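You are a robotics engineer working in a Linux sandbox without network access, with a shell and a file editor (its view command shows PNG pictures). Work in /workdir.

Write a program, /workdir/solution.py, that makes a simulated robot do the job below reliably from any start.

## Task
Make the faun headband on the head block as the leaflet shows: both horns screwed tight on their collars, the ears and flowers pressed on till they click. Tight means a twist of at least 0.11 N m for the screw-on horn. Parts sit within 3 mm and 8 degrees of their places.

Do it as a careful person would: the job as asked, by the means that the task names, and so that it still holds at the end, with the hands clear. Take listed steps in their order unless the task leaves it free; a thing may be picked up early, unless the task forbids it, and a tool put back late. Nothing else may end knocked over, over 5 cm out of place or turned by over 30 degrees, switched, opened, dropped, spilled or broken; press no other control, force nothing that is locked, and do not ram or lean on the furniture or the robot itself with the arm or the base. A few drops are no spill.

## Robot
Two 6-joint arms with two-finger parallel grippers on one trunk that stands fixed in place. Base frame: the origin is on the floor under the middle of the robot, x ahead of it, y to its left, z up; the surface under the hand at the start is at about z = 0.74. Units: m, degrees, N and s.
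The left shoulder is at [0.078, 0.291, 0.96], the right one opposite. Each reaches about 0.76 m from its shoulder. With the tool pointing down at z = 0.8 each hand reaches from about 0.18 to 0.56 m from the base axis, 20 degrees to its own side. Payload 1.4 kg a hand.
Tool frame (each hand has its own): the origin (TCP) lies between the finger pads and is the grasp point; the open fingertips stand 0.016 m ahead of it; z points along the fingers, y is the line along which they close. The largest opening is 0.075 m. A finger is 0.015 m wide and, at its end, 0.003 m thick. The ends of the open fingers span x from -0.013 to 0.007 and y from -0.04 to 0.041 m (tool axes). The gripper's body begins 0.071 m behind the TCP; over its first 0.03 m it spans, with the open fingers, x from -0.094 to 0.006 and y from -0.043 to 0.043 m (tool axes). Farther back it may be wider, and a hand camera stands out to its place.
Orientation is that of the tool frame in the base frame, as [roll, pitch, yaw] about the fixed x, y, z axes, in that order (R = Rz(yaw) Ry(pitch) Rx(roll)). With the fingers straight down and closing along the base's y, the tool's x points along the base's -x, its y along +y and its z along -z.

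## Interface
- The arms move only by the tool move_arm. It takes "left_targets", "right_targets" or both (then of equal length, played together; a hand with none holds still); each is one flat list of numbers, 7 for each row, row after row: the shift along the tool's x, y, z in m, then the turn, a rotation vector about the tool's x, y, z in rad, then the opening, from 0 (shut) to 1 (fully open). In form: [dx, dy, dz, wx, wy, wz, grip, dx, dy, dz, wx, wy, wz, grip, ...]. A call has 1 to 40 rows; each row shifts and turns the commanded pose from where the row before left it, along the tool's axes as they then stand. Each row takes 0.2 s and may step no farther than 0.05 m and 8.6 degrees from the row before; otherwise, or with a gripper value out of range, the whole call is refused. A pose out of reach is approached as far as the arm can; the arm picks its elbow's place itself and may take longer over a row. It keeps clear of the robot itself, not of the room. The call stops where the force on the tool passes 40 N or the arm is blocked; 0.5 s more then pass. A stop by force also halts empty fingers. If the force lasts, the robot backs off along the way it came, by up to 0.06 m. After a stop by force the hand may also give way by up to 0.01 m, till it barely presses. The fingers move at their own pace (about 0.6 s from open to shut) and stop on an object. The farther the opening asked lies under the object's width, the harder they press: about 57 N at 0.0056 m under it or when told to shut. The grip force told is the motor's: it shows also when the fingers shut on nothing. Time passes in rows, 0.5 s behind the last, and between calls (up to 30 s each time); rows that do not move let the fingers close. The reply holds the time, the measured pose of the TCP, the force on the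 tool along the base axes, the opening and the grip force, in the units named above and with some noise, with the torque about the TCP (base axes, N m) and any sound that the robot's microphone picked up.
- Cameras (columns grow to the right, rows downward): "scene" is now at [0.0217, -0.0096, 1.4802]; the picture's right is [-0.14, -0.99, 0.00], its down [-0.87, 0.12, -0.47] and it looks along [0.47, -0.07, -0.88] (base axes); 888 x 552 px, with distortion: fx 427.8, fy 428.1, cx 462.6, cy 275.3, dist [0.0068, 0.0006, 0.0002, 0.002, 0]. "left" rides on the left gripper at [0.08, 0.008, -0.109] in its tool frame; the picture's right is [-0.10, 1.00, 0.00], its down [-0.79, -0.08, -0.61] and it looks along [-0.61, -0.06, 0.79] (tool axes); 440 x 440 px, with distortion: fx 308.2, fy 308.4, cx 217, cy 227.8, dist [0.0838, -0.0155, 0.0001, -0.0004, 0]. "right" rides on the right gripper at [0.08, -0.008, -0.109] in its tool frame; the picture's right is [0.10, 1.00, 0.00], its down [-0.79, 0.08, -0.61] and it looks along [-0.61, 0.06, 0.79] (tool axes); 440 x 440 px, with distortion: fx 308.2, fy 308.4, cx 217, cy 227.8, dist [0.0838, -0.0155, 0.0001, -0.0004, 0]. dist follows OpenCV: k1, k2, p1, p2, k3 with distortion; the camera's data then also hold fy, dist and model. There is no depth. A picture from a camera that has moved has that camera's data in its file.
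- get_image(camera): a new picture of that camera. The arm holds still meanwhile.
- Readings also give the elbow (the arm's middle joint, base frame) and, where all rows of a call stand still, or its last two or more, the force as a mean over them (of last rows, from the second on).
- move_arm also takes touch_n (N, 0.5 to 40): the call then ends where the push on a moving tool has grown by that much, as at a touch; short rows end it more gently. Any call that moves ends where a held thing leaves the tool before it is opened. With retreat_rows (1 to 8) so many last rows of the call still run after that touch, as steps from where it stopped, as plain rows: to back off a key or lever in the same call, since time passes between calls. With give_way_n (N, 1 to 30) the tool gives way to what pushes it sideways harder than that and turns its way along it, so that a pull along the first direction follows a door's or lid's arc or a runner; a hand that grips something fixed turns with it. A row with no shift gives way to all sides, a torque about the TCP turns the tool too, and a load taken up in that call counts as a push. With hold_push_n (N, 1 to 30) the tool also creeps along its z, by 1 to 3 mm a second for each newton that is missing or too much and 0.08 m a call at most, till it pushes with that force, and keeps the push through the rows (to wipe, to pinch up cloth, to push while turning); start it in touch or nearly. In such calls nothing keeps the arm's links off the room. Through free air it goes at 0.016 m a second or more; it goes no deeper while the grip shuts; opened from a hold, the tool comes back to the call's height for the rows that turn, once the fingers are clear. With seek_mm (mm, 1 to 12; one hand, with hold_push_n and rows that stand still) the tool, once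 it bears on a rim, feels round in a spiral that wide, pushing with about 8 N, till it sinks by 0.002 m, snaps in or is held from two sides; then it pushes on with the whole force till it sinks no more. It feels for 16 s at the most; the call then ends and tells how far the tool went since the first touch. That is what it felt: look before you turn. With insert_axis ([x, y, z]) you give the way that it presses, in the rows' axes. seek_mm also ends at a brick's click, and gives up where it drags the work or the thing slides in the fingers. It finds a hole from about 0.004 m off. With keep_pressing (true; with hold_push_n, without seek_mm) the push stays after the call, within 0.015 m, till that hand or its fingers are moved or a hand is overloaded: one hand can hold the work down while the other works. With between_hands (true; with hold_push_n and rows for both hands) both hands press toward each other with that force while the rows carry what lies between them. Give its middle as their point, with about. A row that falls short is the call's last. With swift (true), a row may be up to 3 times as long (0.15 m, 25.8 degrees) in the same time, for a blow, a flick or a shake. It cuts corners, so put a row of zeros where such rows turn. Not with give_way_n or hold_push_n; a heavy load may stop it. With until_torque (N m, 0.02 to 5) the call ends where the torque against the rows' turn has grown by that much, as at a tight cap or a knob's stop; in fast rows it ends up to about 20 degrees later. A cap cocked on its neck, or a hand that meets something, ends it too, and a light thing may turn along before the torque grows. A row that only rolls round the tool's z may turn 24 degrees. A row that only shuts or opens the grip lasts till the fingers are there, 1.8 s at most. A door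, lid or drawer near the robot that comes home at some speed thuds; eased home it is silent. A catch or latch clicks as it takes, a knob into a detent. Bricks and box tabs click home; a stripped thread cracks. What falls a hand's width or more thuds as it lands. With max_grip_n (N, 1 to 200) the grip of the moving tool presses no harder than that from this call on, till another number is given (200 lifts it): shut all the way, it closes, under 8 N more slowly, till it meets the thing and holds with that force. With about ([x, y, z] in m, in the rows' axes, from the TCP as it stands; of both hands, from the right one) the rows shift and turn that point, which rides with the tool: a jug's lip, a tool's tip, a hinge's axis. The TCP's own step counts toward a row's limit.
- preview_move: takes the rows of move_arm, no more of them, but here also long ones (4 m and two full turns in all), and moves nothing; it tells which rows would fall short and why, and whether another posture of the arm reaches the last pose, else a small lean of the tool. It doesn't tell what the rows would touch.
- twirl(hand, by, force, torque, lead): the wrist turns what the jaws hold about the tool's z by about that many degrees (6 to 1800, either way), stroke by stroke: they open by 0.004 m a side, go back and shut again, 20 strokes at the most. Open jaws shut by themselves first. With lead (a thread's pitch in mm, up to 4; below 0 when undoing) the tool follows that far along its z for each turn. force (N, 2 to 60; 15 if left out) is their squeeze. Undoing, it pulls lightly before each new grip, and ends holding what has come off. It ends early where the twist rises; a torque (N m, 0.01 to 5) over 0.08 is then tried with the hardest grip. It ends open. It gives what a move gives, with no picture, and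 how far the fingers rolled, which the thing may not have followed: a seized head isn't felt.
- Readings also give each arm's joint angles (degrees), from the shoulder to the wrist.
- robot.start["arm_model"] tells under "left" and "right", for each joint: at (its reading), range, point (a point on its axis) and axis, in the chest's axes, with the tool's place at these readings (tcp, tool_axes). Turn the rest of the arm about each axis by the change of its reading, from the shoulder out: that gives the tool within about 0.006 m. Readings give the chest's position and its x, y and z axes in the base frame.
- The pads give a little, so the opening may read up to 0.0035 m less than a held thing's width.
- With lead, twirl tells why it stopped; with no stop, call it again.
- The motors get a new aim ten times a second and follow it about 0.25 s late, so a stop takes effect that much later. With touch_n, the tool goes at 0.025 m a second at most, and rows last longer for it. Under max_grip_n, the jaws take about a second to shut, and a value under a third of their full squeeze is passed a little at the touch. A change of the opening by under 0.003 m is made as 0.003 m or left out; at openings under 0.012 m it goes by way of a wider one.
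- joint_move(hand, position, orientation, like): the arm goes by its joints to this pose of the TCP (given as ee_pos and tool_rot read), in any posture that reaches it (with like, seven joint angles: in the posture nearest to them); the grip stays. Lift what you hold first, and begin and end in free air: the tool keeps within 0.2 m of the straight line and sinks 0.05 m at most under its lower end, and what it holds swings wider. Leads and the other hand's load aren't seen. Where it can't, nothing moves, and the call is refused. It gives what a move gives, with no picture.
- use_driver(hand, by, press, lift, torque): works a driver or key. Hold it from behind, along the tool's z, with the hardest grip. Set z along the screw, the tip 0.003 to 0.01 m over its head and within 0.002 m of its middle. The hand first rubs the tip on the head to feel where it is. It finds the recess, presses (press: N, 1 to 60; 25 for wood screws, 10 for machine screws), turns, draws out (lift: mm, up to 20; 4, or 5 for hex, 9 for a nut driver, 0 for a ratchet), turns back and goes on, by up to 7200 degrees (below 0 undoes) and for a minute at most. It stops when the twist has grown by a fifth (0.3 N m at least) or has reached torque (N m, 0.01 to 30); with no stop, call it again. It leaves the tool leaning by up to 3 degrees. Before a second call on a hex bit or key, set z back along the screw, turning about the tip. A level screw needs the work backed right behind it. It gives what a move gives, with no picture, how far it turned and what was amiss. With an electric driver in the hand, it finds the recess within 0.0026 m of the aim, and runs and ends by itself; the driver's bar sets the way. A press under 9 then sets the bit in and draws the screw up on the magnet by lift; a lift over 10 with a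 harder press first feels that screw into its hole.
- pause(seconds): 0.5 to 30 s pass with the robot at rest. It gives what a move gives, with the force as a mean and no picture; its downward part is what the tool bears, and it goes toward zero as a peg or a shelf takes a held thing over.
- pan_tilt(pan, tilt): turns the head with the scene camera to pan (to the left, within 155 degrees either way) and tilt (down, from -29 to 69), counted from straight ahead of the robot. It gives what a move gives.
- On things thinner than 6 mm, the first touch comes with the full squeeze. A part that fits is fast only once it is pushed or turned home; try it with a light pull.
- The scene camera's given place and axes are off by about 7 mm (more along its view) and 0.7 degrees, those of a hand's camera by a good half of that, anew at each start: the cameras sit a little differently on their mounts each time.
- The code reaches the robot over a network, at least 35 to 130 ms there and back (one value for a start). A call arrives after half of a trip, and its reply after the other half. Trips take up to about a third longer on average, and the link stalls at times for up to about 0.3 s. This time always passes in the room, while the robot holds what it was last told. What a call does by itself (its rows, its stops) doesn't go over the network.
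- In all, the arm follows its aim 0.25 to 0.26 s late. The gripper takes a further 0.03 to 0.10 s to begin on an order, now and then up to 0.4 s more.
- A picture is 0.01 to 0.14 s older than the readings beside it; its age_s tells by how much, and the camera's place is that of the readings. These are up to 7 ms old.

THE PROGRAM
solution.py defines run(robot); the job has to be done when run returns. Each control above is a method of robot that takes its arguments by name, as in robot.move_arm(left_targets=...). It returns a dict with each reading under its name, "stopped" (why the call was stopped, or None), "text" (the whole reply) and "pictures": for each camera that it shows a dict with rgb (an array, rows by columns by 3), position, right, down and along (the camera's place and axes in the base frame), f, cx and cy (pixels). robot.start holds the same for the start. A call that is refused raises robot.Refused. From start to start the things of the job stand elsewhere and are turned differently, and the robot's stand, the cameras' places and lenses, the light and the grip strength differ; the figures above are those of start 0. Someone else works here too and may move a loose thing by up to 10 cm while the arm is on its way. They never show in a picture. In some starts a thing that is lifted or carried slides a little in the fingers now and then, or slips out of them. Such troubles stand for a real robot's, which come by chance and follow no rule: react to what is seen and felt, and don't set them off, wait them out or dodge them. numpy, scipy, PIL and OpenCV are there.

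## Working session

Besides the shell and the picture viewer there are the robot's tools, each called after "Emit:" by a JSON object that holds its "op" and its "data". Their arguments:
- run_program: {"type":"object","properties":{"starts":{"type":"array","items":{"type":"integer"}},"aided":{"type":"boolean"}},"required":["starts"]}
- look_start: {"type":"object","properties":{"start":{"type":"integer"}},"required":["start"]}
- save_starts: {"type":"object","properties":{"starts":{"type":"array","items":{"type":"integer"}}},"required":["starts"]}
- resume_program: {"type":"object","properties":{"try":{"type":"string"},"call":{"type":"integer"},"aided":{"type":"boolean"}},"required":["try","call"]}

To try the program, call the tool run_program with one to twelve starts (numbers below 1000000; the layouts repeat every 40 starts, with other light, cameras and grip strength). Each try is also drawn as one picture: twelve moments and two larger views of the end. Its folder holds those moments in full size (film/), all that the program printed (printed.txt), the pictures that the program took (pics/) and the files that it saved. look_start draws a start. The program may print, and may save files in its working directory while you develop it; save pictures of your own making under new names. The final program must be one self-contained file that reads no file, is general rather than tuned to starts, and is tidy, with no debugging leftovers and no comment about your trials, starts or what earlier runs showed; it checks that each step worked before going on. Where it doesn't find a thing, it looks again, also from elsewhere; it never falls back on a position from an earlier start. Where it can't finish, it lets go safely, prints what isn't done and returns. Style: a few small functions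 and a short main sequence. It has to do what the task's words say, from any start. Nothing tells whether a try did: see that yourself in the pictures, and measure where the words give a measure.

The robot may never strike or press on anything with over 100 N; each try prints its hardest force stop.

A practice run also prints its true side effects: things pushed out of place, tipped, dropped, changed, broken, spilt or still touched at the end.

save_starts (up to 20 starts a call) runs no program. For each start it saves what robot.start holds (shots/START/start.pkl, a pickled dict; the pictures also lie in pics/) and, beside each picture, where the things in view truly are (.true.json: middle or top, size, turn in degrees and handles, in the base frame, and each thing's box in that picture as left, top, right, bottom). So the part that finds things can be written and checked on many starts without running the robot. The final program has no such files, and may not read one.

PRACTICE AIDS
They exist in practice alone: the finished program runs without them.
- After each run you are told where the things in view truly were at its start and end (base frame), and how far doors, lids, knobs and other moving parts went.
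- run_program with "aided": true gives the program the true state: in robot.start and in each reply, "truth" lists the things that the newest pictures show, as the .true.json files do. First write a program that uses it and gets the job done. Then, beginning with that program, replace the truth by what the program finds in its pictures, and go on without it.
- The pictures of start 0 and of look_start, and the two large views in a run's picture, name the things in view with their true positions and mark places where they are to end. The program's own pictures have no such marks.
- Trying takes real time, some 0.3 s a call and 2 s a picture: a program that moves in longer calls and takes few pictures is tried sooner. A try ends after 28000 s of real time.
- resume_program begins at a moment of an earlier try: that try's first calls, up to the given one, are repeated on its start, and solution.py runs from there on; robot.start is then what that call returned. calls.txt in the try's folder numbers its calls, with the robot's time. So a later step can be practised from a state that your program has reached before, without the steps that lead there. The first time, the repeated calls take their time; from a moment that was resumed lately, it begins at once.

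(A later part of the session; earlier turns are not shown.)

```bash
cd /workdir && cat src/06_vision.py src/06x_find.py
```

```text
# ---------------------------------------------------------------- seeing

# Bits of edge. The rows tell how far each moves along its normal for a twist of the thing.
Outline = namedtuple('Outline', 'points pixels normals lengths colours rows')
Tripod = namedtuple('Tripod', 'pose tint')


def sample(image, at):
    flat = np.clip(at, -9, 9999).reshape(len(at), -1, 2).astype(np.float32)
    return cv2.remap(image, flat, None, cv2.INTER_LINEAR).reshape(at.shape[:-1] + image.shape[2:])


def tones_of(rgb):
    r, g, b = cv2.split(np.log(np.float32(rgb) + 8))
    return cv2.merge([(r + g + b) / 3, r - 1.4 * g + 0.4 * b, g - b])


def likeness(tones, colour):
    mean, scatter = np.float32(COLOURS[colour])
    return 1 / (1 + (((tones - mean) / scatter) ** 2).sum(-1) ** 2 / 50)


def contrast_of(tones, ground):
    return np.linalg.norm((tones - ground) / np.float32([0.3, 0.08, 0.16]), axis=-1).clip(0, 1)


def camera_pose(picture):
    axes = Rotation.from_matrix(np.c_[picture['right'], picture['down'], picture['along']]).as_matrix()
    return pose(axes, 1000 * np.asarray(picture['position']))


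class View:
    """One picture, freed of lens distortion. It holds as long as its camera does not move."""

    def __init__(self, picture, camera):
        self.camera, self.shares = camera, {}
        self.f, self.c = np.array([picture['f'], picture.get('fy', picture['f'])]), np.array([picture['cx'], picture['cy']])
        self.size = np.array(picture['rgb'].shape[1::-1])
        K = np.r_[np.c_[np.diag(self.f), self.c], [Z]]
        at = cv2.initUndistortRectifyMap(K, np.array(picture.get('dist', np.zeros(5))), None, K, self.size, cv2.CV_32FC2)[0]
        self.rgb = cv2.remap(np.float32(picture['rgb']), at, None, cv2.INTER_CUBIC, borderMode=cv2.BORDER_REPLICATE).clip(0, 255)
        self.valid = np.float32(((at > 3) & (at < self.size - 4)).all(-1))
        self.tones, self.contrast = tones_of(cv2.GaussianBlur(self.rgb, (0, 0), 0.8)), np.ones_like(self.valid)

    @property
    def eye(self):
        return self.camera.pose[:3, 3]

    def shows(self, thing):
        return self.shares.get(thing, 0) >= 0.5

    def denies(self, thing):
        return self.shares.get(thing, 1) < 0.5

    def project(self, points):
        """Pixel and depth of points."""
        seen = apply(inverse(self.camera.pose), points)
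        return seen[..., :2] / np.maximum(seen[..., 2:], 1) * self.f + self.c, seen[..., 2]

    def rays(self, pixels):
        flat = (pixels - self.c) / self.f
        return np.insert(flat, 2, 1, axis=-1) @ self.camera.pose[:3, :3].T

    def at_height(self, pixels, z):
        rays = self.rays(pixels)
        return self.eye + rays * (z - self.eye[2]) / np.minimum(rays[..., 2:], -1e-3)

    def plane(self, z):
        return self.at_height(np.dstack(np.meshgrid(*map(np.arange, self.size))), z)

    def blobs(self, colours, allowed, size, count):
        """The pixels around which these colours are denser than farther off."""
        like = np.max([likeness(self.tones - self.camera.tint, colour) for colour in colours], axis=0)
        density = np.subtract(*(cv2.GaussianBlur(like * self.contrast * allowed, (0, 0), blur) for blur in (size / 3.5, size / 1.3)))
        for _ in range(count):
            _, peak, _, pixel = cv2.minMaxLoc(density)
            if peak > 0.05:
                cv2.circle(density, pixel, int(1.8 * size), 0, -1)
                yield np.array(pixel, float)

    def paint(self, solids, corner=(0, 0), size=None, scale=1.0):
        """A picture of colour numbers for (shape, pose) pairs; 0 is empty, 255 is 'none'."""
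        image, patches = np.zeros((self.size if size is None else size)[::-1], np.uint8), []
        for shape, T in solids:
            pixels, depth = self.project(apply(T, shape.points))
            pixels, first = np.int32((((pixels - corner + 0.5) * scale - 0.5) * 8).clip(-1e5, 1e5)), 0
            for colour, points in shape.pieces:
                span, first = slice(first, first + len(points)), first + len(points)
                if depth[span].min() > 5:
                    patches.append((depth[span].mean() + 1000 * (colour == 'board'), NUMBER.get(colour, 255), pixels[span]))
        for _, number, pixels in sorted(patches, key=lambda patch: -patch[0]):
            cv2.fillConvexPoly(image, cv2.convexHull(pixels), number, shift=3)
        return image

    def balance(self, solids):
        """Takes the camera's brightness and colour cast from the board."""
        board = (self.paint(solids) == NUMBER['board']) & (self.valid > 0)
        board &= likeness((self.tones - self.camera.tint + COLOURS['board'][0]) / 2, 'board') > 0.5
        for tones, usable in ((slice(1), board), (slice(1, 3), board & (self.rgb.max(-1) < 245))):
            if usable.sum() > 3000:
                self.camera.tint[tones] = (np.median(self.tones[usable], axis=0) - COLOURS['board'][0])[tones]

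    def match(self, shape, poses, shifts, hidden):
        """How well the colours of a shape meet the picture, for each pose moved by each shift."""
        centre = apply(poses[0], shape.centre)
        slides = self.project(centre + shifts)[0] - self.project(centre)[0]
        pixels = self.project(apply(np.array(poses), shape.points))[0].reshape(-1, 2).clip(-20, self.size + 20)
        scale = min(1.0, max(60 / (np.ptp(pixels, axis=0).max() + 1), 0.35))
        corner, slack = pixels.min(0) - 5 / scale, min(int(abs(slides).max() * scale) + 1, 60)
        size = np.int32(np.ptp(pixels, axis=0) * scale) + 11
        grid = corner + (np.dstack(np.meshgrid(*map(np.arange, size + 2 * slack))) - slack + 0.5) / scale - 0.5
        tones, shown = sample(self.tones, grid) - self.camera.tint, sample(self.valid * ~hidden, grid)
        contrast, scores = sample(self.contrast, grid), []
        maps = {colour: (likeness(tones, colour) * contrast - 0.4) * shown for colour in set(shape.colours) - {'none'}}
        for T in poses:
            image = self.paint([(shape, T)], corner, size, scale)
            around = cv2.dilate(image, np.ones((9, 9))) * (cv2.dilate(image, np.ones((3, 3))) == 0)
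            met, total = 0, 0
            for colour, like in maps.items():
                inside, outside = image == NUMBER[colour], around == NUMBER[colour]
                stamp = inside / (inside.sum() + 1) - outside / (outside.sum() + 0.2 * inside.sum() + 1)
                weight = (inside.sum() + 1e-6) ** 0.4
                met, total = met + cv2.matchTemplate(like, np.float32(weight * stamp), cv2.TM_CCORR), total + weight
            scores.append(sample(met, slides * scale + slack) / total)
        return np.array(scores)

    def outline(self, shape, T, others):
        """The bits of edge that should show against another colour."""
        bits = shape.rim(apply(inverse(T), self.eye))
        points = apply(T, shape.middle[bits])
        pixels, depth = self.project(points)
        keep = (depth > 20) & (sample(self.valid, pixels) > 0.9)
        bits, points, pixels, depth = bits[keep], points[keep], pixels[keep], depth[keep]
        run = self.project(points + shape.run[bits] @ T[:3, :3].T)[0] - pixels
        inward = self.project(points + unit(apply(T, shape.centres[shape.piece[bits]]) - points))[0] - pixels
        normals = unit(run)[:, ::-1] * (1, -1)
        normals *= -np.sign((normals * inward).sum(1, keepdims=True))
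        eye, rays = self.eye, self.rays(np.vstack([pixels - 1.2 * normals, pixels + 0.8 * normals, pixels + 2.5 * normals]))
        nearest, met = np.full(len(rays), np.inf), np.full(len(rays), '', 'U8')
        mine = np.zeros(len(rays), bool)
        for solid, place in [(shape, T), *others]:
            far, piece = solid.hit(apply(inverse(place), eye), rays @ place[:3, :3])
            closer = far < nearest
            nearest[closer], met[closer], mine[closer] = far[closer], solid.colours[piece[closer]], place is T
        own, met = shape.colours[shape.piece[bits]], met.reshape(3, -1)
        alike = (met == own) | (mine.reshape(3, -1) & shape.blends)
        keep = (own != 'none') & alike[0] & ~alike[1:].any(0) & (nearest.reshape(3, -1)[2] > depth - 5)
        points, normals, relative = shape.middle[bits[keep]], normals[keep], inverse(self.camera.pose) @ T
        seen, across = apply(relative, points), normals * self.f
        slopes = np.c_[across, -(across * seen[:, :2]).sum(1) / seen[:, 2]] / seen[:, 2:] @ relative[:3, :3]
        return Outline(points, pixels[keep], normals, np.linalg.norm(run[keep], axis=1).clip(0, 6), own[keep],
                       np.c_[np.cross(points, slopes), slopes])

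    def edges(self, outline, reach):
        """The offset of the likeliest edge along each normal, the trust in it, and the share of the outline that is met."""
        steps = np.arange(-int(2 * reach) - 6, int(2 * reach) + 7) / 2
        at = outline.pixels[:, None] + steps[:, None] * outline.normals[:, None]
        rgb = sample(self.rgb, at)
        change = 300 * np.linalg.norm(gaussian_filter1d(rgb, 1.4, axis=1, order=1), axis=2) / (rgb.mean(2).clip(0, 110) + 30)
        tones, like = sample(self.tones, at) - self.camera.tint, np.zeros(change.shape)
        for colour in set(outline.colours):
            like[outline.colours == colour] = likeness(tones[outline.colours == colour], colour)
        here, before, after, steps = change[:, 6:-6], change[:, 5:-7], change[:, 7:-5], steps[6:-6]
        good = ((here >= before) & (here > after) & (here > 3)) * here / (here + 10) * sample(self.valid, at[:, 6:-6])
        good = good * (0.05 + like[:, 2:-10]) * (1.2 - like[:, 11:-1]) * np.exp(-0.85 * (steps / reach) ** 2)
        best = np.arange(len(good)), good.argmax(1)
        fine = (before - after)[best] / np.minimum((before + after - 2 * here)[best], -1e-6) / 4
        offsets, good = np.where(good[best] > 0, steps[best[1]] + fine, 0), good[best]
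        share = np.average((good > 0.1) & (abs(offsets) < 1.2), weights=outline.lengths)
        return offsets, good * outline.lengths / (1 + (4 * offsets / reach) ** 2) / reach, share

    def pull(self, thing, others, start, sigmas):
        """Pulls a thing's outline onto the picture, looking for it within so many standard deviations."""
        belief, reach = thing.belief, None
        step = np.zeros(len(belief.cov))
        while reach is None or reach > 1.5:
            outline, slope = self.outline(thing.shape, thing.pose, others), thing.slope_from(self.camera)
            rows, doubt = outline.rows, slope @ belief.cov @ slope.T
            if outline.lengths.sum() < 25:
                return None
            if reach is None:
                reach = min(sigmas * (1 + np.sqrt(((rows @ doubt) * rows).sum(1).mean())), 16 if sigmas < 4 else 90)
            if reach > 16:
                slides = lattice((reach, reach), 2)
                shifts = slides / self.f * self.project(thing.centre)[1] @ self.camera.pose[:3, :2].T
                offsets = outline.normals @ slides[self.match(thing.shape, [thing.pose], shifts, self.covered(others, thing.centre)).argmax()]
                trust, reach = outline.lengths / outline.lengths.sum(), 12
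            else:
                offsets, trust, share = self.edges(outline, max(reach, 2.5))
                reach *= 0.75
            weight, drive = rows.T @ (rows * trust[:, None]), rows.T @ (trust * offsets)
            flaw = self.flaw(outline.points, inverse(self.camera.pose) @ thing.pose)
            damping = np.linalg.inv(np.eye(6) + weight @ flaw)
            weight = damping @ weight
            step = belief.gain(slope, weight) @ (damping @ drive + weight @ slope @ step)
            belief.correct(start, step)
        surprise = (slope @ step) @ np.linalg.solve(doubt + flaw, slope @ step)
        return share - 0.04 * max(np.sqrt(surprise) - 3, 0), step, slope, weight

    def fit(self, thing, others, least=0.5):
        """Keeps the best fit if that share of the outline is met. Returns the share, or None if the thing is out of sight."""
        belief, start, best = thing.belief, thing.belief.states(), None
        for sigmas in (3, 7, 1.6):
            result = self.pull(thing, others, start, sigmas)
            belief.correct(start, np.zeros(len(belief.cov)))
            if result and (not best or result[0] > best[0] + 0.04):
                best = result
            if not best or best[0] > 0.75:
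                break
        if best and best[0] >= least:
            belief.correct(start, best[1])
            belief.narrow(*best[2:])
        return best and best[0]

    def flaw(self, points, relative):
        """The doubt that stays in any fit, since models and edges are slightly off."""
        middle = points.mean(0)
        ray = apply(relative, middle) @ relative[:3, :3]
        far, size = np.linalg.norm(ray), np.linalg.norm(points.std(0))
        blur = np.hypot(0.12, 0.2 * far / self.f[0])
        doubt = spread(np.degrees(blur / size), blur) + block_diag(np.zeros((3, 3)), np.outer(ray, ray) * (1.5 * blur / size) ** 2)
        return adjoint(shift(middle)) @ doubt @ adjoint(shift(middle)).T

    def covered(self, solids, at):
        """The pixels taken by solids, as far as they may lie in front of a point."""
        far = np.linalg.norm(at - self.eye)
        return self.paint([(shape, T) for shape, T in solids
                           if shape is not BOARD and np.linalg.norm(apply(T, shape.centre) - self.eye) < far]) > 0

    def keep(self, solids):
        """A copy for finding what stands out from the table. It stays true when the camera and these solids move on."""
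        kept, reach = copy.copy(self), np.clip(45 * self.f[0] / (self.eye[2] - TABLE), 1, 100)
        ground = tones_of(cv2.medianBlur(np.uint8(self.rgb), 2 * int(reach) + 1))
        kept.camera, kept.solids = Tripod(self.camera.pose, self.camera.tint.copy()), solids
        kept.contrast = contrast_of(self.tones, ground)
        return kept


# ---------------------------------------------------------------- finding loose things

Find = namedtuple('Find', 'score kind pose')
CONVINCING = 0.2


def footing(shape, T):
    """How high the lowest point of a thing is over the board or the table, and how a twist changes that."""
    points = apply(T, shape.skin)
    heights = points[:, 2] + np.clip(3 * (abs(points[:, :2]) - BOARD_HALF + 3).max(1), 0, BOARD_THICK)
    return heights.min(), np.r_[np.cross(shape.skin[heights.argmin()], T[2, :3]), T[2, :3]]


def ground(board, at):
    """The point of the board or the table under a point."""
    x, y, _ = apply(inverse(board), at)
    return apply(board, (x, y, 0 if (np.abs((x, y)) < BOARD_HALF).all() else -BOARD_THICK))


def leads(view, board, kind):
    """Points of the table where a kind of part may lie."""
    height = board[2, 3] + (70 if kind.shape is BAND else 12)
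    x, y, _ = np.moveaxis(apply(inverse(board), view.plane(height)), -1, 0)
    painted = view.paint(view.solids)
    free = ((painted == 0) | (painted == NUMBER['board'])) & (abs(y + 20) < 495) & (abs(x - 25) < 237)
    table = view.tones[free & (painted == 0)]
    if len(table) > 0.2 * free.sum():
        free = free * contrast_of(view.tones, np.median(table, axis=0))
    size = min(kind.shape.radius, 35) * view.f[0] / (1.2 * (view.eye[2] - board[2, 3]))
    pixels = view.blobs(set(kind.shape.colours) - {'steel', 'green'}, free, size, 14)
    return [ground(board, view.at_height(pixel, height)) for pixel in pixels]


def best(finds, count):
    return sorted(finds, key=lambda find: -find.score)[:count]


def guesses(views, kind, at, reach):
    """For each side that a part may lie on, the poses near a point in which its colours meet the views best."""
    shifts, finds = lattice((reach, reach, 3 * (len(views) > 1)), 1.5) * (1, 1, 3), []
    hidden = [view.covered(view.solids, at) for view in views]
    for down in kind.downs:
        poses = kind.lying(down, at)
        scores = np.mean([view.match(kind.shape, poses, shifts, mask) for view, mask in zip(views, hidden)], axis=0)
        finds += best([Find(row.max(), kind, shift(shifts[row.argmax()]) @ T) for row, T in zip(scores, poses)], 2)
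    return finds


def refine(views, board, find):
    """Pulls the outline of a thing on the table onto all views at once, each of which may be slightly shifted."""
    shape, T, step = find.kind.shape, find.pose, np.zeros(6 + 3 * len(views))
    doubt = adjoint(shift(shape.centre)) @ spread(15, 6) @ adjoint(shift(shape.centre)).T
    stiffness = block_diag(np.linalg.inv(doubt), np.eye(3 * len(views)) / 2)
    for reach in min(shape.radius / 5, 8) * 0.8 ** np.arange(8):
        height, slope = footing(shape, inverse(board) @ T)
        slope = np.r_[slope, 0 * step[6:]]
        weight, drive, shares = stiffness + np.outer(slope, slope), -stiffness @ step - slope * height, []
        places = [shift(aside) @ T for aside in step[6:].reshape(-1, 3)]
        for view, place, own in zip(views, places, np.eye(len(views))):
            outline = view.outline(shape, place, view.solids)
            if outline.lengths.sum() > 15:
                offsets, trust, share = view.edges(outline, max(reach * view.f[0] / np.linalg.norm(view.eye - T[:3, 3]), 2.5))
                rows = np.c_[outline.rows, np.kron(own, outline.rows[:, 3:] @ T[:3, :3].T)]
                weight, drive = weight + rows.T * trust @ rows, drive + rows.T @ (trust * offsets)
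                shares.append(share)
        move = np.linalg.solve(weight, drive)
        step, T = step + move, T @ from_twist(move[:6])
    colours = [view.match(shape, [place], np.zeros((1, 3)), view.covered(view.solids, apply(T, shape.centre)))
               for view, place in zip(views, places)]
    return Find((np.mean(colours) + 0.2 + 0.1 * (T[2, 2] > 0.9)) * min(shares, default=0), find.kind, T)
```

```bash
cd /workdir && cat src/07_arm.py src/08_parts.py src/09_space.py
```

```text
# ---------------------------------------------------------------- one arm

FULL_OPENING, PAD, PALM = 75.0, np.array([0.5, 0, 7.0]), np.array([-11, 0, -96.0])
STIFFNESS = 1000 * np.array([68, 68, 68, 9, 9, 9.0])
# How far a joint lags its command: friction, friction under load, sag under load, local friction, local rest.
LAG = np.radians([(0.48, 0.31, 0.36, 0.62, 0.75, 0.8), (0, 0.72, 0.55, 0.4, 0.3, 0), [-0.12] * 6, [0] * 6, [0] * 6]).T
LAG_DOUBT = np.diag(np.radians([0.13, 0.15, 0.12, 0.1, 0.14]) ** 2)
# How far a joint may be off its reading: constant, two waves, flex under load, two kinds of play, local rest.
SKEW = np.radians(np.outer([2.2, 1.5, 1.5, 0.6, 0.2, 0.1, 0.13], np.ones(6)))
USUAL = np.radians([0, 35, 90, 30, 0, 0])
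OUT_OF_REACH = 'out of reach'
JOINT_SETS = np.array(list(itertools.product((0, 1), repeat=6)))


class Arm(Frame):
    """An arm as a frame at its tool. Joint angles are true ones; only `read` and `aim` are the motors'."""

    def __init__(self, robot, belief, side):
        self.robot, self.name, self.sign = robot, side, 1 if side == 'left' else -1
        joints = robot.start['arm_model'][side]['point']
        self.base = 1000 * (np.r_[joints[0][:2], joints[1][2]] + robot.start['chest position'])
        super().__init__(belief, None, np.zeros(SKEW.shape), np.diag(SKEW.ravel() ** 2))
        self.other, self.heading, self.grip, self.heard = None, np.zeros(6), 1.0, ''
        self.lag, self.lag_doubt = LAG, LAG_DOUBT
        self.read = self.angles(robot.start)
        self.take_readings(robot.start)
        self.aim, self.aim_known = chain(self.base, self.read)[0], False
        self.camera = Camera(belief, self, inverse(self.aim) @ camera_pose(robot.start['pictures'][side]), spread(0.3, 3), side)

    def angles(self, reply):
        """The joint readings, refined by the finer reading of the tool's position."""
        flip = -self.sign
        q = np.radians(np.delete(reply[self.name + '_joint angles'], 2) - (0, 0, 0, 0, 90, 0)) * (flip, 1, 1, 1, flip, flip)
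        at = chain(self.base, q)[0][:3, 3]
        J = jacobian(self.base, q, at)[3:]
        return q + J.T @ np.linalg.solve(J @ J.T + 150 ** 2 * np.eye(3), 1000 * np.array(reply[self.name + '_ee_pos']) - at)

    def take_readings(self, reply):
        before, self.read = self.read, self.angles(reply)
        travel = np.degrees(self.read - before)
        self.heading = np.clip(self.heading + travel * 8, -1, 1)
        self.opening, self.torque = 1000 * max(reply[self.name + '_width'], 0), reply[self.name + '_wrist_torque']
        self.shape = hand_shape(round(self.opening * 4) / 4)
        kept = np.ones(SKEW.shape)
        kept[-1] = np.exp(-np.linalg.norm(travel) / 25)
        self.state, fading = self.state * kept, np.r_[1, 1, 1, kept[-1, :2]]
        self.lag, self.lag_doubt = self.lag * fading, LAG_DOUBT + (self.lag_doubt - LAG_DOUBT) * np.outer(fading, fading)
        slope = np.eye(kept.size, len(self.belief.cov), self.span.start) * kept.reshape(-1, 1)
        self.belief.restate(self.span, slope, np.diag((SKEW ** 2 * (1 - kept ** 2)).ravel()))
        self.terms = self.skew_terms(self.read, self.heading)
        self.correct(self.state, np.zeros(SKEW.size))

    def skew_terms(self, read, heading):
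        loads, away = load(self.base, read), read - USUAL
        borne = np.tanh(loads / 0.1)
        return np.array([np.ones(6), np.sin(away), np.cos(away) - 1, loads, borne, heading * (1 - abs(borne)), np.ones(6)])

    def correct(self, state, step):
        self.state = state + step.reshape(SKEW.shape)
        self.q = self.read + (self.state * self.terms).sum(0)
        self.tool, self.joints, _ = chain(self.base, self.q)

    @property
    def pose(self):
        return self.tool

    @property
    def clicked(self):
        return 'snap' in self.heard or 'click' in self.heard

    def slope(self):
        J = np.kron(np.eye(2), self.tool[:3, :3].T) @ jacobian(self.base, self.q, self.tool[:3, 3])
        slope = np.zeros((6, len(self.belief.cov)))
        slope[:, self.span] = (J[:, None] * self.terms).reshape(6, -1)
        return slope

    def links(self, q):
        across, joints = spin(2, q[0])[:, 1], chain(self.base, q)[1]
        return [(shape, pose(np.c_[np.cross(across, unit(b - a)), across, unit(b - a)], a))
                for shape, a, b in zip(LINKS, joints[1:], joints[2:])]

    def solids(self, postures):
        return [solid for q in postures for solid in [(self.shape, chain(self.base, q)[0]), *self.links(q)]]

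    def lag_terms(self, read, heading):
        loads = load(self.base, read)
        return np.array([heading, heading * abs(loads), loads, heading, np.ones(6)]).T

    def learn_lag(self, aim, heading, degrees):
        """Takes in how far the joints that were led on have stayed behind their aim, as known within so many degrees."""
        terms = self.lag_terms(self.read, heading) * (abs(heading[:, None]) > 0.95)
        miss, doubt = aim - self.read - (self.lag * terms).sum(1), self.lag_doubt + LAG_DOUBT * (0, 0, 0, 0.1, 0.1)
        shared = (doubt * terms[:, None]).sum(2)
        gain = shared / ((shared * terms).sum(1) + np.radians(degrees) ** 2 + (miss / 5) ** 2)[:, None]
        self.lag, self.lag_doubt = self.lag + gain * miss[:, None], doubt - gain[..., None] * shared[:, None]

    def command(self, q, heading=np.zeros(6), effort=0):
        """The aim that takes joints which move in these directions to q, and has them exert these torques there."""
        read = q
        for _ in range(3):
            read = q - (self.state * self.skew_terms(read, np.where(heading, heading, self.heading))).sum(0)
        return read + (self.lag * self.lag_terms(read, heading)).sum(1) + effort / STIFFNESS

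    def effort(self, q, point, force):
        """The joint torques for a force at a point of the tool."""
        return jacobian(self.base, q, apply(chain(self.base, q)[0], point))[3:].T @ force

    def call(self, control, **arguments):
        reply = control(**arguments)
        self.heard += ' '.join(line for line in reply['text'].lower().splitlines() if line.startswith('heard'))
        for arm in (self, self.other):
            arm.take_readings(reply)
        return reply

    def take_aim(self):
        """Commands the present pose, since steps from a command that is not quite known go astray."""
        here = chain(self.base, self.read)[0]
        with suppress(self.robot.Refused):
            self.call(self.robot.joint_move, hand=self.name, position=(here[:3, 3] / 1000).tolist(),
                      orientation=Rotation.from_matrix(here[:3, :3]).as_euler('xyz', degrees=True).tolist())
            self.aim, self.aim_known = here, True

    def play(self, rows, **options):
        """Plays rows, and tells what cut them short, if anything."""
        reply = self.call(self.robot.move_arm, **{self.name + '_targets': np.ravel(rows).tolist()}, **options)
        hitch = reply['stopped'] or OUT_OF_REACH * (OUT_OF_REACH in reply['text'])
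        for arm in (self, self.other) if hitch else ():
            arm.aim, arm.aim_known = chain(arm.base, arm.read)[0], False
            arm.take_aim()
        return hitch

    def send(self, aims):
        rows = []
        for aim in aims:
            last = posture(self.base, self.aim)
            jump = to_twist(inverse(self.aim) @ chain(self.base, aim)[0])
            count = int(max(np.linalg.norm(jump[:3]) / 0.14, np.linalg.norm(jump[3:]) / 45)) + 1
            for T in chain(self.base, np.linspace(last, aim, count + 1)[1:])[0]:
                step, self.aim = to_twist(inverse(self.aim) @ T), T
                rows.append([*step[3:] / 1000, *step[:3], self.grip])
        for k in range(0, len(rows), 40):
            hitch = self.play(rows[k:k + 40])
            if hitch == OUT_OF_REACH:
                return
            if hitch:
                raise Trouble(f'the {self.name} arm was {hitch}')

    def leading(self, steps, point, forces):
        """The aims that lead each joint by its friction through these postures, and the directions at the end."""
        headings = np.tanh(np.degrees(np.diff(steps, axis=0)) / 0.03)
        return [self.command(q, way, self.effort(q, point, force)) for q, way, force in zip(steps[1:], headings, forces)], headings[-1]

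    def follow(self, path, pace=1.0, force=np.zeros(3)):
        """Moves through these postures with soft start and stop."""
        path = np.vstack([self.q, path])
        tools = chain(self.base, path)[0]
        jumps = [to_twist(inverse(a) @ b) for a, b in zip(tools, tools[1:])]
        done = np.cumsum([0] + [max(np.linalg.norm(j[:3]) / 0.12, np.linalg.norm(j[3:]) / 35, 1e-6) / pace for j in jumps])
        speed = np.convolve(np.ones(int(done[-1]) + 1), np.ones(3))
        marks = np.r_[0, np.cumsum(speed)] * done[-1] / speed.sum()
        steps = np.array([np.interp(marks, done, joint) for joint in path.T]).T
        aims, heading = self.leading(steps, PAD, itertools.repeat(force))
        self.send([*aims, aims[-1], self.command(path[-1])])
        if not force.any():
            self.learn_lag(aims[-1], heading, 0.13)

    def line(self, target, pace=0.3):
        """Moves the tool straight to a pose."""
        if not self.aim_known:
            self.take_aim()
        way = to_twist(inverse(self.pose) @ target)
        path = posture(self.base, np.array([self.pose @ from_twist(way * share) for share in np.linspace(0.2, 1, 5)]))
        if self.slack(path).min() < -8:
            raise Trouble(f'the {self.name} arm cannot reach that far')
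        self.follow(path, pace)

    def reading(self, q):
        """Roughly what the motors read in a posture."""
        return q - self.state[0] - self.state[1] * np.sin(q - USUAL) - self.state[2] * (np.cos(q - USUAL) - 1)

    def slack(self, q):
        """Degrees left to the nearest joint limit; below zero the posture is out of reach."""
        read = self.reading(q)
        return np.degrees(np.minimum(read - LIMITS[:, 0], LIMITS[:, 1] - read).min(-1))

    def spine(self, q):
        """Points along the arm, from its foot to the middle of the hand, where the robot itself takes them to be."""
        tools, joints, _ = chain(self.base, self.reading(q))
        limbs = [np.linspace(joints[:, k], joints[:, k + 1], 6, axis=1) for k in (1, 2)]
        return np.concatenate([joints[:, :1] - 50 * Z, *limbs, joints[:, 4:], apply(tools, [PALM])], 1)

    def room(self, q, opening):
        """How far the robot takes the hand to be from its stand and from its own upper arm."""
        balls = apply(chain(self.base, self.reading(q))[0], hand_balls(opening))
        far = np.linalg.norm(balls - balls.clip(STAND.points[0], STAND.points[-1]), axis=-1)
        bulky = HAND_BALLS[:, 4] == 0
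        far[:, bulky] = np.minimum(far[:, bulky], distances(balls[:, bulky], self.spine(q)[:, :7]).min(-1) - 42)
        return (far - HAND_BALLS[:, 3]).min(-1)

    def settle(self, target, point, mm=(0.6, 0.6, 1.2), degrees=1.8, tries=6):
        """Nudges as few joints as possible against their friction till a point of the tool is in its place."""
        scale = 1 / np.sqrt(np.diag(spread(degrees, mm)))
        for _ in range(tries):
            at = apply(self.pose, point)
            miss = scale * np.r_[to_twist(target @ inverse(self.pose))[:3], apply(target, point) - at]
            if abs(miss).max() < 1:
                return True
            J = scale[:, None] * jacobian(self.base, self.q, at) * JOINT_SETS[:, None]
            moves = np.linalg.solve(J.mT @ J + 300 * np.eye(6), J.mT @ miss[:, None])
            left = (((J @ moves)[..., 0] - miss) ** 2).sum(1) + (J ** 2).sum((1, 2)) * np.radians(0.1) ** 2
            move, before = moves[1:][left[1:].argmin(), :, 0], self.read
            heading = np.sign(move)
            push = self.command(self.q + move, heading)
            self.send([push] * 3 + [self.command(self.q + move)])
            stuck = (self.read - before) * heading < np.minimum(0.3 * abs(move), 0.001)
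            self.learn_lag(push + np.radians(0.2) * heading * stuck, heading, 0.07)
        return False

    def push(self, point, force, rows=8, travel=np.zeros(3), stir=0):
        """Builds up a force at a point of the tool through the joints' springs, and lets go again.

        Meanwhile the tool may travel a little and stir along a rosette, so that a hole finds its pin; then the force comes late.
        """
        shares, count = np.r_[np.linspace(0, 1, rows), 1][:, None], np.arange(rows + 1)
        rosette = spin(2, 0.17 * count)[..., 0] * np.sin(0.8 * count)[:, None]
        shifts = shares * travel + stir * rosette * (4 * shares * (1 - shares)) ** 0.5
        steps = posture(self.base, np.array([shift(by) @ self.pose for by in shifts]))
        self.send(self.leading(steps, point, force * shares[1:] ** (6 if stir else 2.5))[0])
        effort = self.effort(self.q, point, force)
        q = np.linspace(steps[-1], self.q - 0.12 * effort / STIFFNESS, 4)
        self.send([self.command(q[k], effort=effort * (3 - k) / 3) for k in (1, 2, 3)])

    def fingers(self, opening, force=40):
        before, self.grip = self.grip, float(np.clip(opening / FULL_OPENING, 0, 1))
        if self.grip != before:
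            self.play([0.0] * 6 + [self.grip], max_grip_n=force)


# ---------------------------------------------------------------- the parts and how they may be held

LIFT, BACK, SPARE, SHOVE = 25, 30, 11, 40
NEVER = np.inf
Grasps = namedtuple('Grasps', 'tools widths risks fitting')


def pinches(at, closings, width, risk=0.0, fitting=0.0):
    """Tool poses in a part's frame that pinch it at a point, coming from all sides, with the cost of using them."""
    found = []
    for y in unit(closings):
        z = unit(np.cross(y, np.cross(y, Z if abs(y[2]) < 0.99 else X)))
        for degrees in range(0, 360, 15):
            T = pose(np.c_[np.cross(y, z), y, z], at) @ turn(Y, degrees) @ shift(-PAD)
            found.append((T, width, risk, fitting))
    return found


def touches(at):
    """Tool poses that rest the lowest corner of the shut fingertips on a point."""
    tips = box((-4.9, -2.4, 12.6), (7.1, 2.4, 12.6))
    for yaw, tilt, roll in itertools.product(range(0, 360, 15), (15, 30, 45, 55), range(-90, 91, 30)):
        T = downward(yaw, tilt, roll)
        corners = apply(T, tips)
        yield shift(at - corners[corners[:, 2] < corners[:, 2].min() + 0.5].mean(0)) @ T, 0, tilt / 10, 0


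def all_round(step):
    return spin(2, np.radians(range(0, 360, step)))[..., 0]


class Kind:
    """What parts of one sort share. `downs` are the directions that may face the table, the usual ones first."""

    def __init__(self, shape, downs, grasps, turns=False, squeeze=30, steady=1, proud=0.0, top=None):
        self.shape, self.downs, self.steady, self.blunders = shape, unit(downs), steady, []
        self.turns, self.squeeze, self.proud, self.top = turns, squeeze, proud, top
        self.grasps = self.unhindered(grasps)

    def unhindered(self, grasps):
        """The grasps in whose way the part itself does not stand."""
        grasps, tree = Grasps(*map(np.array, zip(*grasps))), cKDTree(self.shape.skin)
        for back, spare, least in ((0, 3, -1), (15, SPARE, 1.5), (BACK, SPARE, 1.5)):
            balls = apply(grasps.tools, hand_balls(grasps.widths + spare * (grasps.widths > 0)) - back * Z)
            free = (tree.query(balls, distance_upper_bound=50)[0] - HAND_BALLS[:, 3]).min(1) > least
            grasps = Grasps(*(column[free] for column in grasps))
        return grasps

    @cached_property
    def askew(self):
        """Slanted and shallow grasps, for a part that lies awkwardly."""
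        skews = [(shift(PAD - back * Z) @ from_twist([*np.radians([x, 0, z]), 0, 0, 0]) @ shift(-PAD), x, (z / 10) ** 2 + back / 2)
                 for x, z in lattice((26, 39), 13) for back in (0, 3.5) if np.hypot(x, z) < 40]
        return self.unhindered((tool @ skew, width, risk + more + (slant * width / 130) ** 2, 0)
                               for tool, width, risk, _ in zip(*self.grasps) for skew, slant, more in skews)

    @cached_property
    def crowding(self):
        """For each two grasps, the cost of two hands using them at once."""
        balls, radii = np.float32(apply(self.grasps.tools, hand_balls(self.grasps.widths + SPARE / 2))), np.float32(HAND_BALLS[:, 3])
        pads, palms = apply(self.grasps.tools, PAD), apply(self.grasps.tools, PALM)
        opposed = np.tril((distances(pads, pads) > 8) & (distances(palms, palms) > 160))
        gaps, squares = np.zeros((len(balls), len(balls))), (balls ** 2).sum(-1)
        for k, own in enumerate(balls):
            facing = np.flatnonzero(opposed[k])
            far = np.sqrt((squares[facing, :, None] + squares[k] - 2 * balls[facing] @ own.T).clip(0))
            gaps[k, facing] = gaps[facing, k] = ((far - radii).min(2) - radii).min(1)
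        return np.where(gaps > 2, 16 / gaps.clip(2), NEVER)

    def resembles(self, other):
        return self.top == other.top if self.top else self is other

    def blunders_near(self, T):
        """How often a closer look has shown no such part at this place."""
        return sum(np.linalg.norm(apply(T, self.shape.centre) - at) < 15 for at in self.blunders)

    def lying(self, down, at, step=15):
        """Poses in which the part rests with its middle over a point of a surface."""
        T = pose(Rotation.align_vectors([-Z], [down])[0].as_matrix()) @ shift(-self.shape.centre)
        T = shift(-Z * apply(T, self.shape.points)[:, 2].min()) @ T
        yaws = [0] if self.turns and abs(down[2]) > 0.99 else range(0, 360, step)
        return [shift(at) @ turn(Z, yaw) @ T for yaw in yaws]


def tilted(*degrees):
    return [(np.sin(a), 0, -np.cos(a)) for a in np.radians(degrees)]


def band_kind():
    grasps = [g for at in (STUD, STUD * MIRROR) for g in pinches(at + 10 * Z, all_round(20), 6)]
    return Kind(BAND, tilted(0, 90, -68), grasps, squeeze=57)


def horn_kind():
    waist = all_round(30) @ spin(1, np.radians(22)).T
    grasps = pinches(14 * Z, all_round(15), 32) + pinches((6.5, 0, 40), waist, 25, 3, NEVER)
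    return Kind(HORN, [-Z, *(all_round(45) + 0.18 * Z)], grasps, proud=THREAD)


def ear_kind(side):
    middle, across = apply(LEAF, 25 * Z) * (1, side, 1), LEAF[:3, 1] * (1, side, 1)
    grasps = pinches(11 * Z, [X, -X], 17) + pinches(middle, [X, -X], 11, 1, 4)
    for high in (0, 2 * X, -2 * X, 4 * X, -4 * X):
        risk = np.linalg.norm(high) ** 2 / 5
        grasps += pinches(high + middle, [across, -across], 37, risk, 4)
        grasps += pinches(high + 11 * Z - side * 1.5 * Y, [Z, -Z], 22, risk / 2, NEVER)
    return Kind(ear_shape(side), [(x, 0.12 * side, 0) for x in (-1, 1)], grasps, steady=2, proud=2, top=22.1)


def flower_kind(colour, bloom, heart=None):
    top = bloom[-1][1]
    grasps = pinches(19 * Z, all_round(15), 27) + pinches(4 * Z, all_round(30), 13, 1, NEVER) + pinches(top / 2 * Z, [Z, -Z], top, 6, NEVER)
    return Kind(flower_shape(bloom, colour, heart), tilted(0, 63, 90, 137, 180), grasps, turns=True, steady=3, proud=2, top=top)


class Part(Frame):
    """A part, and its seat in the frame of what it is fitted to.

    `stem` is the height of the pin that it goes on, `found` tells how surely it has been made out,
    `down` is the side that it was found lying on, and `tried` lists tool poses that are better not used again.
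    """

    def __init__(self, host, noun, kind, seat, stem):
        super().__init__(host.belief, None, np.eye(4), spread(0, 0), kind.shape)
        self.host, self.noun, self.kind, self.seat, self.stem = host, noun, kind, shift(seat), stem
        self.found, self.down, self.pinched, self.tried, self.presses, self.done = 0, -Z, np.zeros(3), [], 0, False

    @property
    def name(self):
        return ('', 'left ', 'right ')[int(np.sign(self.seat[1, 3]))] + self.noun

    @property
    def offset(self):
        return inverse(self.host.pose @ self.seat) @ self.pose

    @property
    def on_pin(self):
        axis, at = self.offset[:3, 2:].T
        return np.linalg.norm(at[:2]) < 2.5 and at[2] < (self.stem + self.kind.proud) / 2 and angle(axis, Z) < 8

    def overlaps(self, shape, T):
        mine, its = apply(self.pose, [self.shape.centre, *self.shape.centres]), apply(T, [shape.centre, *shape.centres])
        return distances(mine, its).min() < 11

    def go_with(self, arm, tool):
        """Notes that a hand has shut on the part with this grasp."""
        self.ride_on(arm)
        self.pinched = apply(tool, PAD)
        self.state = shift(-Y * apply(self.state, self.pinched)) @ self.state
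        self.loosen(3, 1)

    def slide(self, times=1):
        """Allows for the part having slid in the fingers. The pinched point stays midway between them, and near the pads."""
        self.loosen(times * np.array([3, 5, 3]), times * np.array([2, 0.5, 2]), self.pinched)
        for k, play in enumerate((7, 0, 7)):
            along, miss = self.state[k, :3], (PAD - apply(self.state, self.pinched))[k]
            if abs(miss) >= play:
                slope = np.r_[np.cross(self.pinched, along), along] @ self.slope_from(self.parent)
                self.belief.measure(slope, miss, 1 + play / 2)


def kit(head):
    """The parts in the order of the leaflet."""
    rim = [g for risk, z in enumerate((7.5, 9, 10.5)) for g in pinches(z * Z, all_round(15), 40, risk ** 2)]
    collar, horn = Kind(COLLAR, tilted(0, 22), rim, turns=True), horn_kind()
    pink, daisy = flower_kind('pink', ROSE), flower_kind('white', DAISY, 'gold')
    band, steps = Part(head, 'headband', band_kind(), REST * Z, 30), []
    for noun, kinds, seat, stem in [('collar', [collar] * 2, STUD, 19.5), ('horn', [horn] * 2, STUD + COLLAR_THICK * Z, 9.4),
                                    ('ear', [ear_kind(1), ear_kind(-1)], EAR_PEG, 11),
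                                    ('pink rose', [pink] * 2, VINE[2], 8.2), ('daisy', [daisy] * 2, VINE[1], 8.2)]:
        steps += [(noun, kinds[0], seat, stem), (noun, kinds[1], seat * MIRROR, stem)]
    steps += [('sunflower', flower_kind('yellow', DAISY, 'root'), CROWN, 8.2),
              ('red rose', flower_kind('red', ROSE), VINE[0], 8.2)]
    return [band] + [Part(band, *step) for step in steps]


# ---------------------------------------------------------------- keeping clear

def finger_balls():
    """Balls that fill the finger on the tool's +y side: centre, radius and the side that it opens to."""
    for z, pitch in ((11, 4), (7, 4), (3, 5), (-2, 5), (-8, 6), (-15, 8), (-24, 10), (-35, 14), (-49, 18), (-65, 20)):
        far, inner, outer = (np.interp(z, FINGER[:, 0], column) for column in FINGER.T[1:])
        half = (outer - inner) / 2
        for x in np.linspace(far + half * 0.6, 7 - half * 0.6, int((7 - far - half) / pitch) + 2):
            yield x, inner + half, z, half * 1.2 + 0.2, 1


HAND_BALLS = np.array([*finger_balls(), *(np.array([*finger_balls()]) * (1, -1, 1, 1, -1)),
                       *[(x, y, -77, 24, 0) for x in (-78, -44, -8) for y in (-32, 0, 32)],
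                       (-44, 0, -110, 42, 0), (-44, 0, -145, 46, 0), (-44, 0, -180, 48, 0),
                       (15, 0, -120, 20, 0), (48, 0, -120, 20, 0), (86, 0, -120, 30, 0)])


def hand_balls(opening):
    return HAND_BALLS[:, :3] + np.multiply.outer(opening, HAND_BALLS[:, 4:] * Y / 2)


def downward(yaw, tilt, roll=0):
    """The tool pointing down, tilted forward, turned about the vertical, and rolled about the fingers."""
    return turn(Z, yaw) @ turn(Y, 180 - tilt) @ turn(Z, roll)


class Space:
    """Tells how far an arm and what it carries stay from the table, the things on it and what stands around it."""

    def __init__(self, board, solids):
        boxes = STAND, NEIGHBOURS, LEAFLET
        self.to_board, self.boxes = inverse(board), [(shape.points, inverse(T)) for shape, T in solids if shape in boxes]
        skins = [apply(T, (PEGS if shape is BOARD else shape).skin) for shape, T in solids if shape not in boxes]
        self.tree = cKDTree(np.vstack(skins))

    def gap(self, centres, radii, enough, skim):
        x, y, z = np.moveaxis(apply(self.to_board, centres), -1, 0)
        off_board = np.maximum(abs(x) - BOARD_HALF[0], abs(y) - BOARD_HALF[1])
        table = np.minimum(z + BOARD_THICK, np.hypot(z.clip(0), off_board.clip(0))) - radii
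        far = np.linalg.norm(centres[..., :2], axis=-1) - MAST
        for corners, T in self.boxes:
            at = apply(T, centres)
            far = np.minimum(far, np.linalg.norm(at - at.clip(corners[0], corners[-1]), axis=-1) - 3)
        gaps = np.minimum(table * np.where(radii < 5, skim, 1), far - radii).min(-1).clip(None, enough)
        open_ = gaps > -3
        for low, high in ((-9, 5), (5, 25), (25, 60)):
            some = (radii > low) & (radii <= high)
            if some.any() and open_.any():
                far = self.tree.query(centres[open_][:, some], distance_upper_bound=radii[some].max() + enough)[0]
                gaps[open_] = np.minimum(gaps[open_], (far - radii[some]).min(-1))
                open_ = gaps > -3
        return gaps

    def clearance(self, arm, q, opening, carried=np.zeros((0, 3)), enough=8.0, skim=1):
        """For each posture the least gap, up to `enough`. The fingertips' gap to the table counts `skim` times."""
        tools, joints, _ = chain(arm.base, q)
        limbs = [joints[:, k] + (joints[:, k + 1] - joints[:, k]) * share for k, share in
                 ((1, 0.5), (1, 0.75), (2, 0), (2, 0.25), (2, 0.5), (2, 0.75), (3, 0), (4, 0), (4, 0.8))]
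        centres = np.concatenate([apply(tools, hand_balls(opening)), np.stack(limbs, 1), apply(tools, carried)], 1)
        gaps = self.gap(centres, np.r_[HAND_BALLS[:, 3], [50] * len(limbs), [0] * len(carried)], enough, skim)
        near = (gaps > 0) & (tools[:, 0, 3] < 330)
        gaps[near] = np.minimum(gaps[near], arm.room(q[near], np.broadcast_to(opening, len(q))[near]))
        return gaps

    def route(self, arm, goal, carried):
        """Postures that lead to the goal: straight if that is clear, else over points drawn higher and higher up."""
        dice, ends = np.random.default_rng(0), np.array([arm.q, goal])
        slack = self.clearance(arm, ends, arm.opening, carried, 25)
        for care, boldness in itertools.product((1, 0.3, 0), np.linspace(0, 1, 100) ** 0.7):
            lifts, bends, inward = dice.integers(2, size=3)
            lifted = [shift(lifts * boldness * dice.normal(130 * Z, (35, 35, 60))) @ T for T in chain(arm.base, ends)[0]]
            middle = posture(arm.base, np.array(lifted))
            middle += (middle[::-1] - middle) * dice.uniform(0, 0.4 * inward, (2, 1))
            middle += np.radians(bends * boldness * dice.normal((0, -28, 0, 0, 0, 0), (12, 10, 18, 18, 12, 12), (2, 6)))
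            corners = np.vstack([ends[0], middle.clip(LIMITS[:, 0] + 0.12, LIMITS[:, 1] - 0.12), ends[1]])
            path = np.vstack([np.linspace(a, b, int(np.degrees(abs(b - a)) @ (4, 4, 3, 2, 2, 1) / 12) + 2)[1:]
                              for a, b in zip(corners, corners[1:])])
            tips = apply(chain(arm.base, np.vstack([ends, path]))[0], HAND_BALLS[[0, -1, -4], :3])
            from_ends = np.linalg.norm(tips[2:, None] - tips[:2], axis=-1).min(-1)
            wanted = np.minimum((slack - 1.5 + 0.15 * care * from_ends).min(1), 6 + 16 * care)
            if (self.clearance(arm, path, arm.opening, carried, 25) >= wanted).all():
                return path
        raise Trouble(f'the {arm.name} arm finds no clear way')
```

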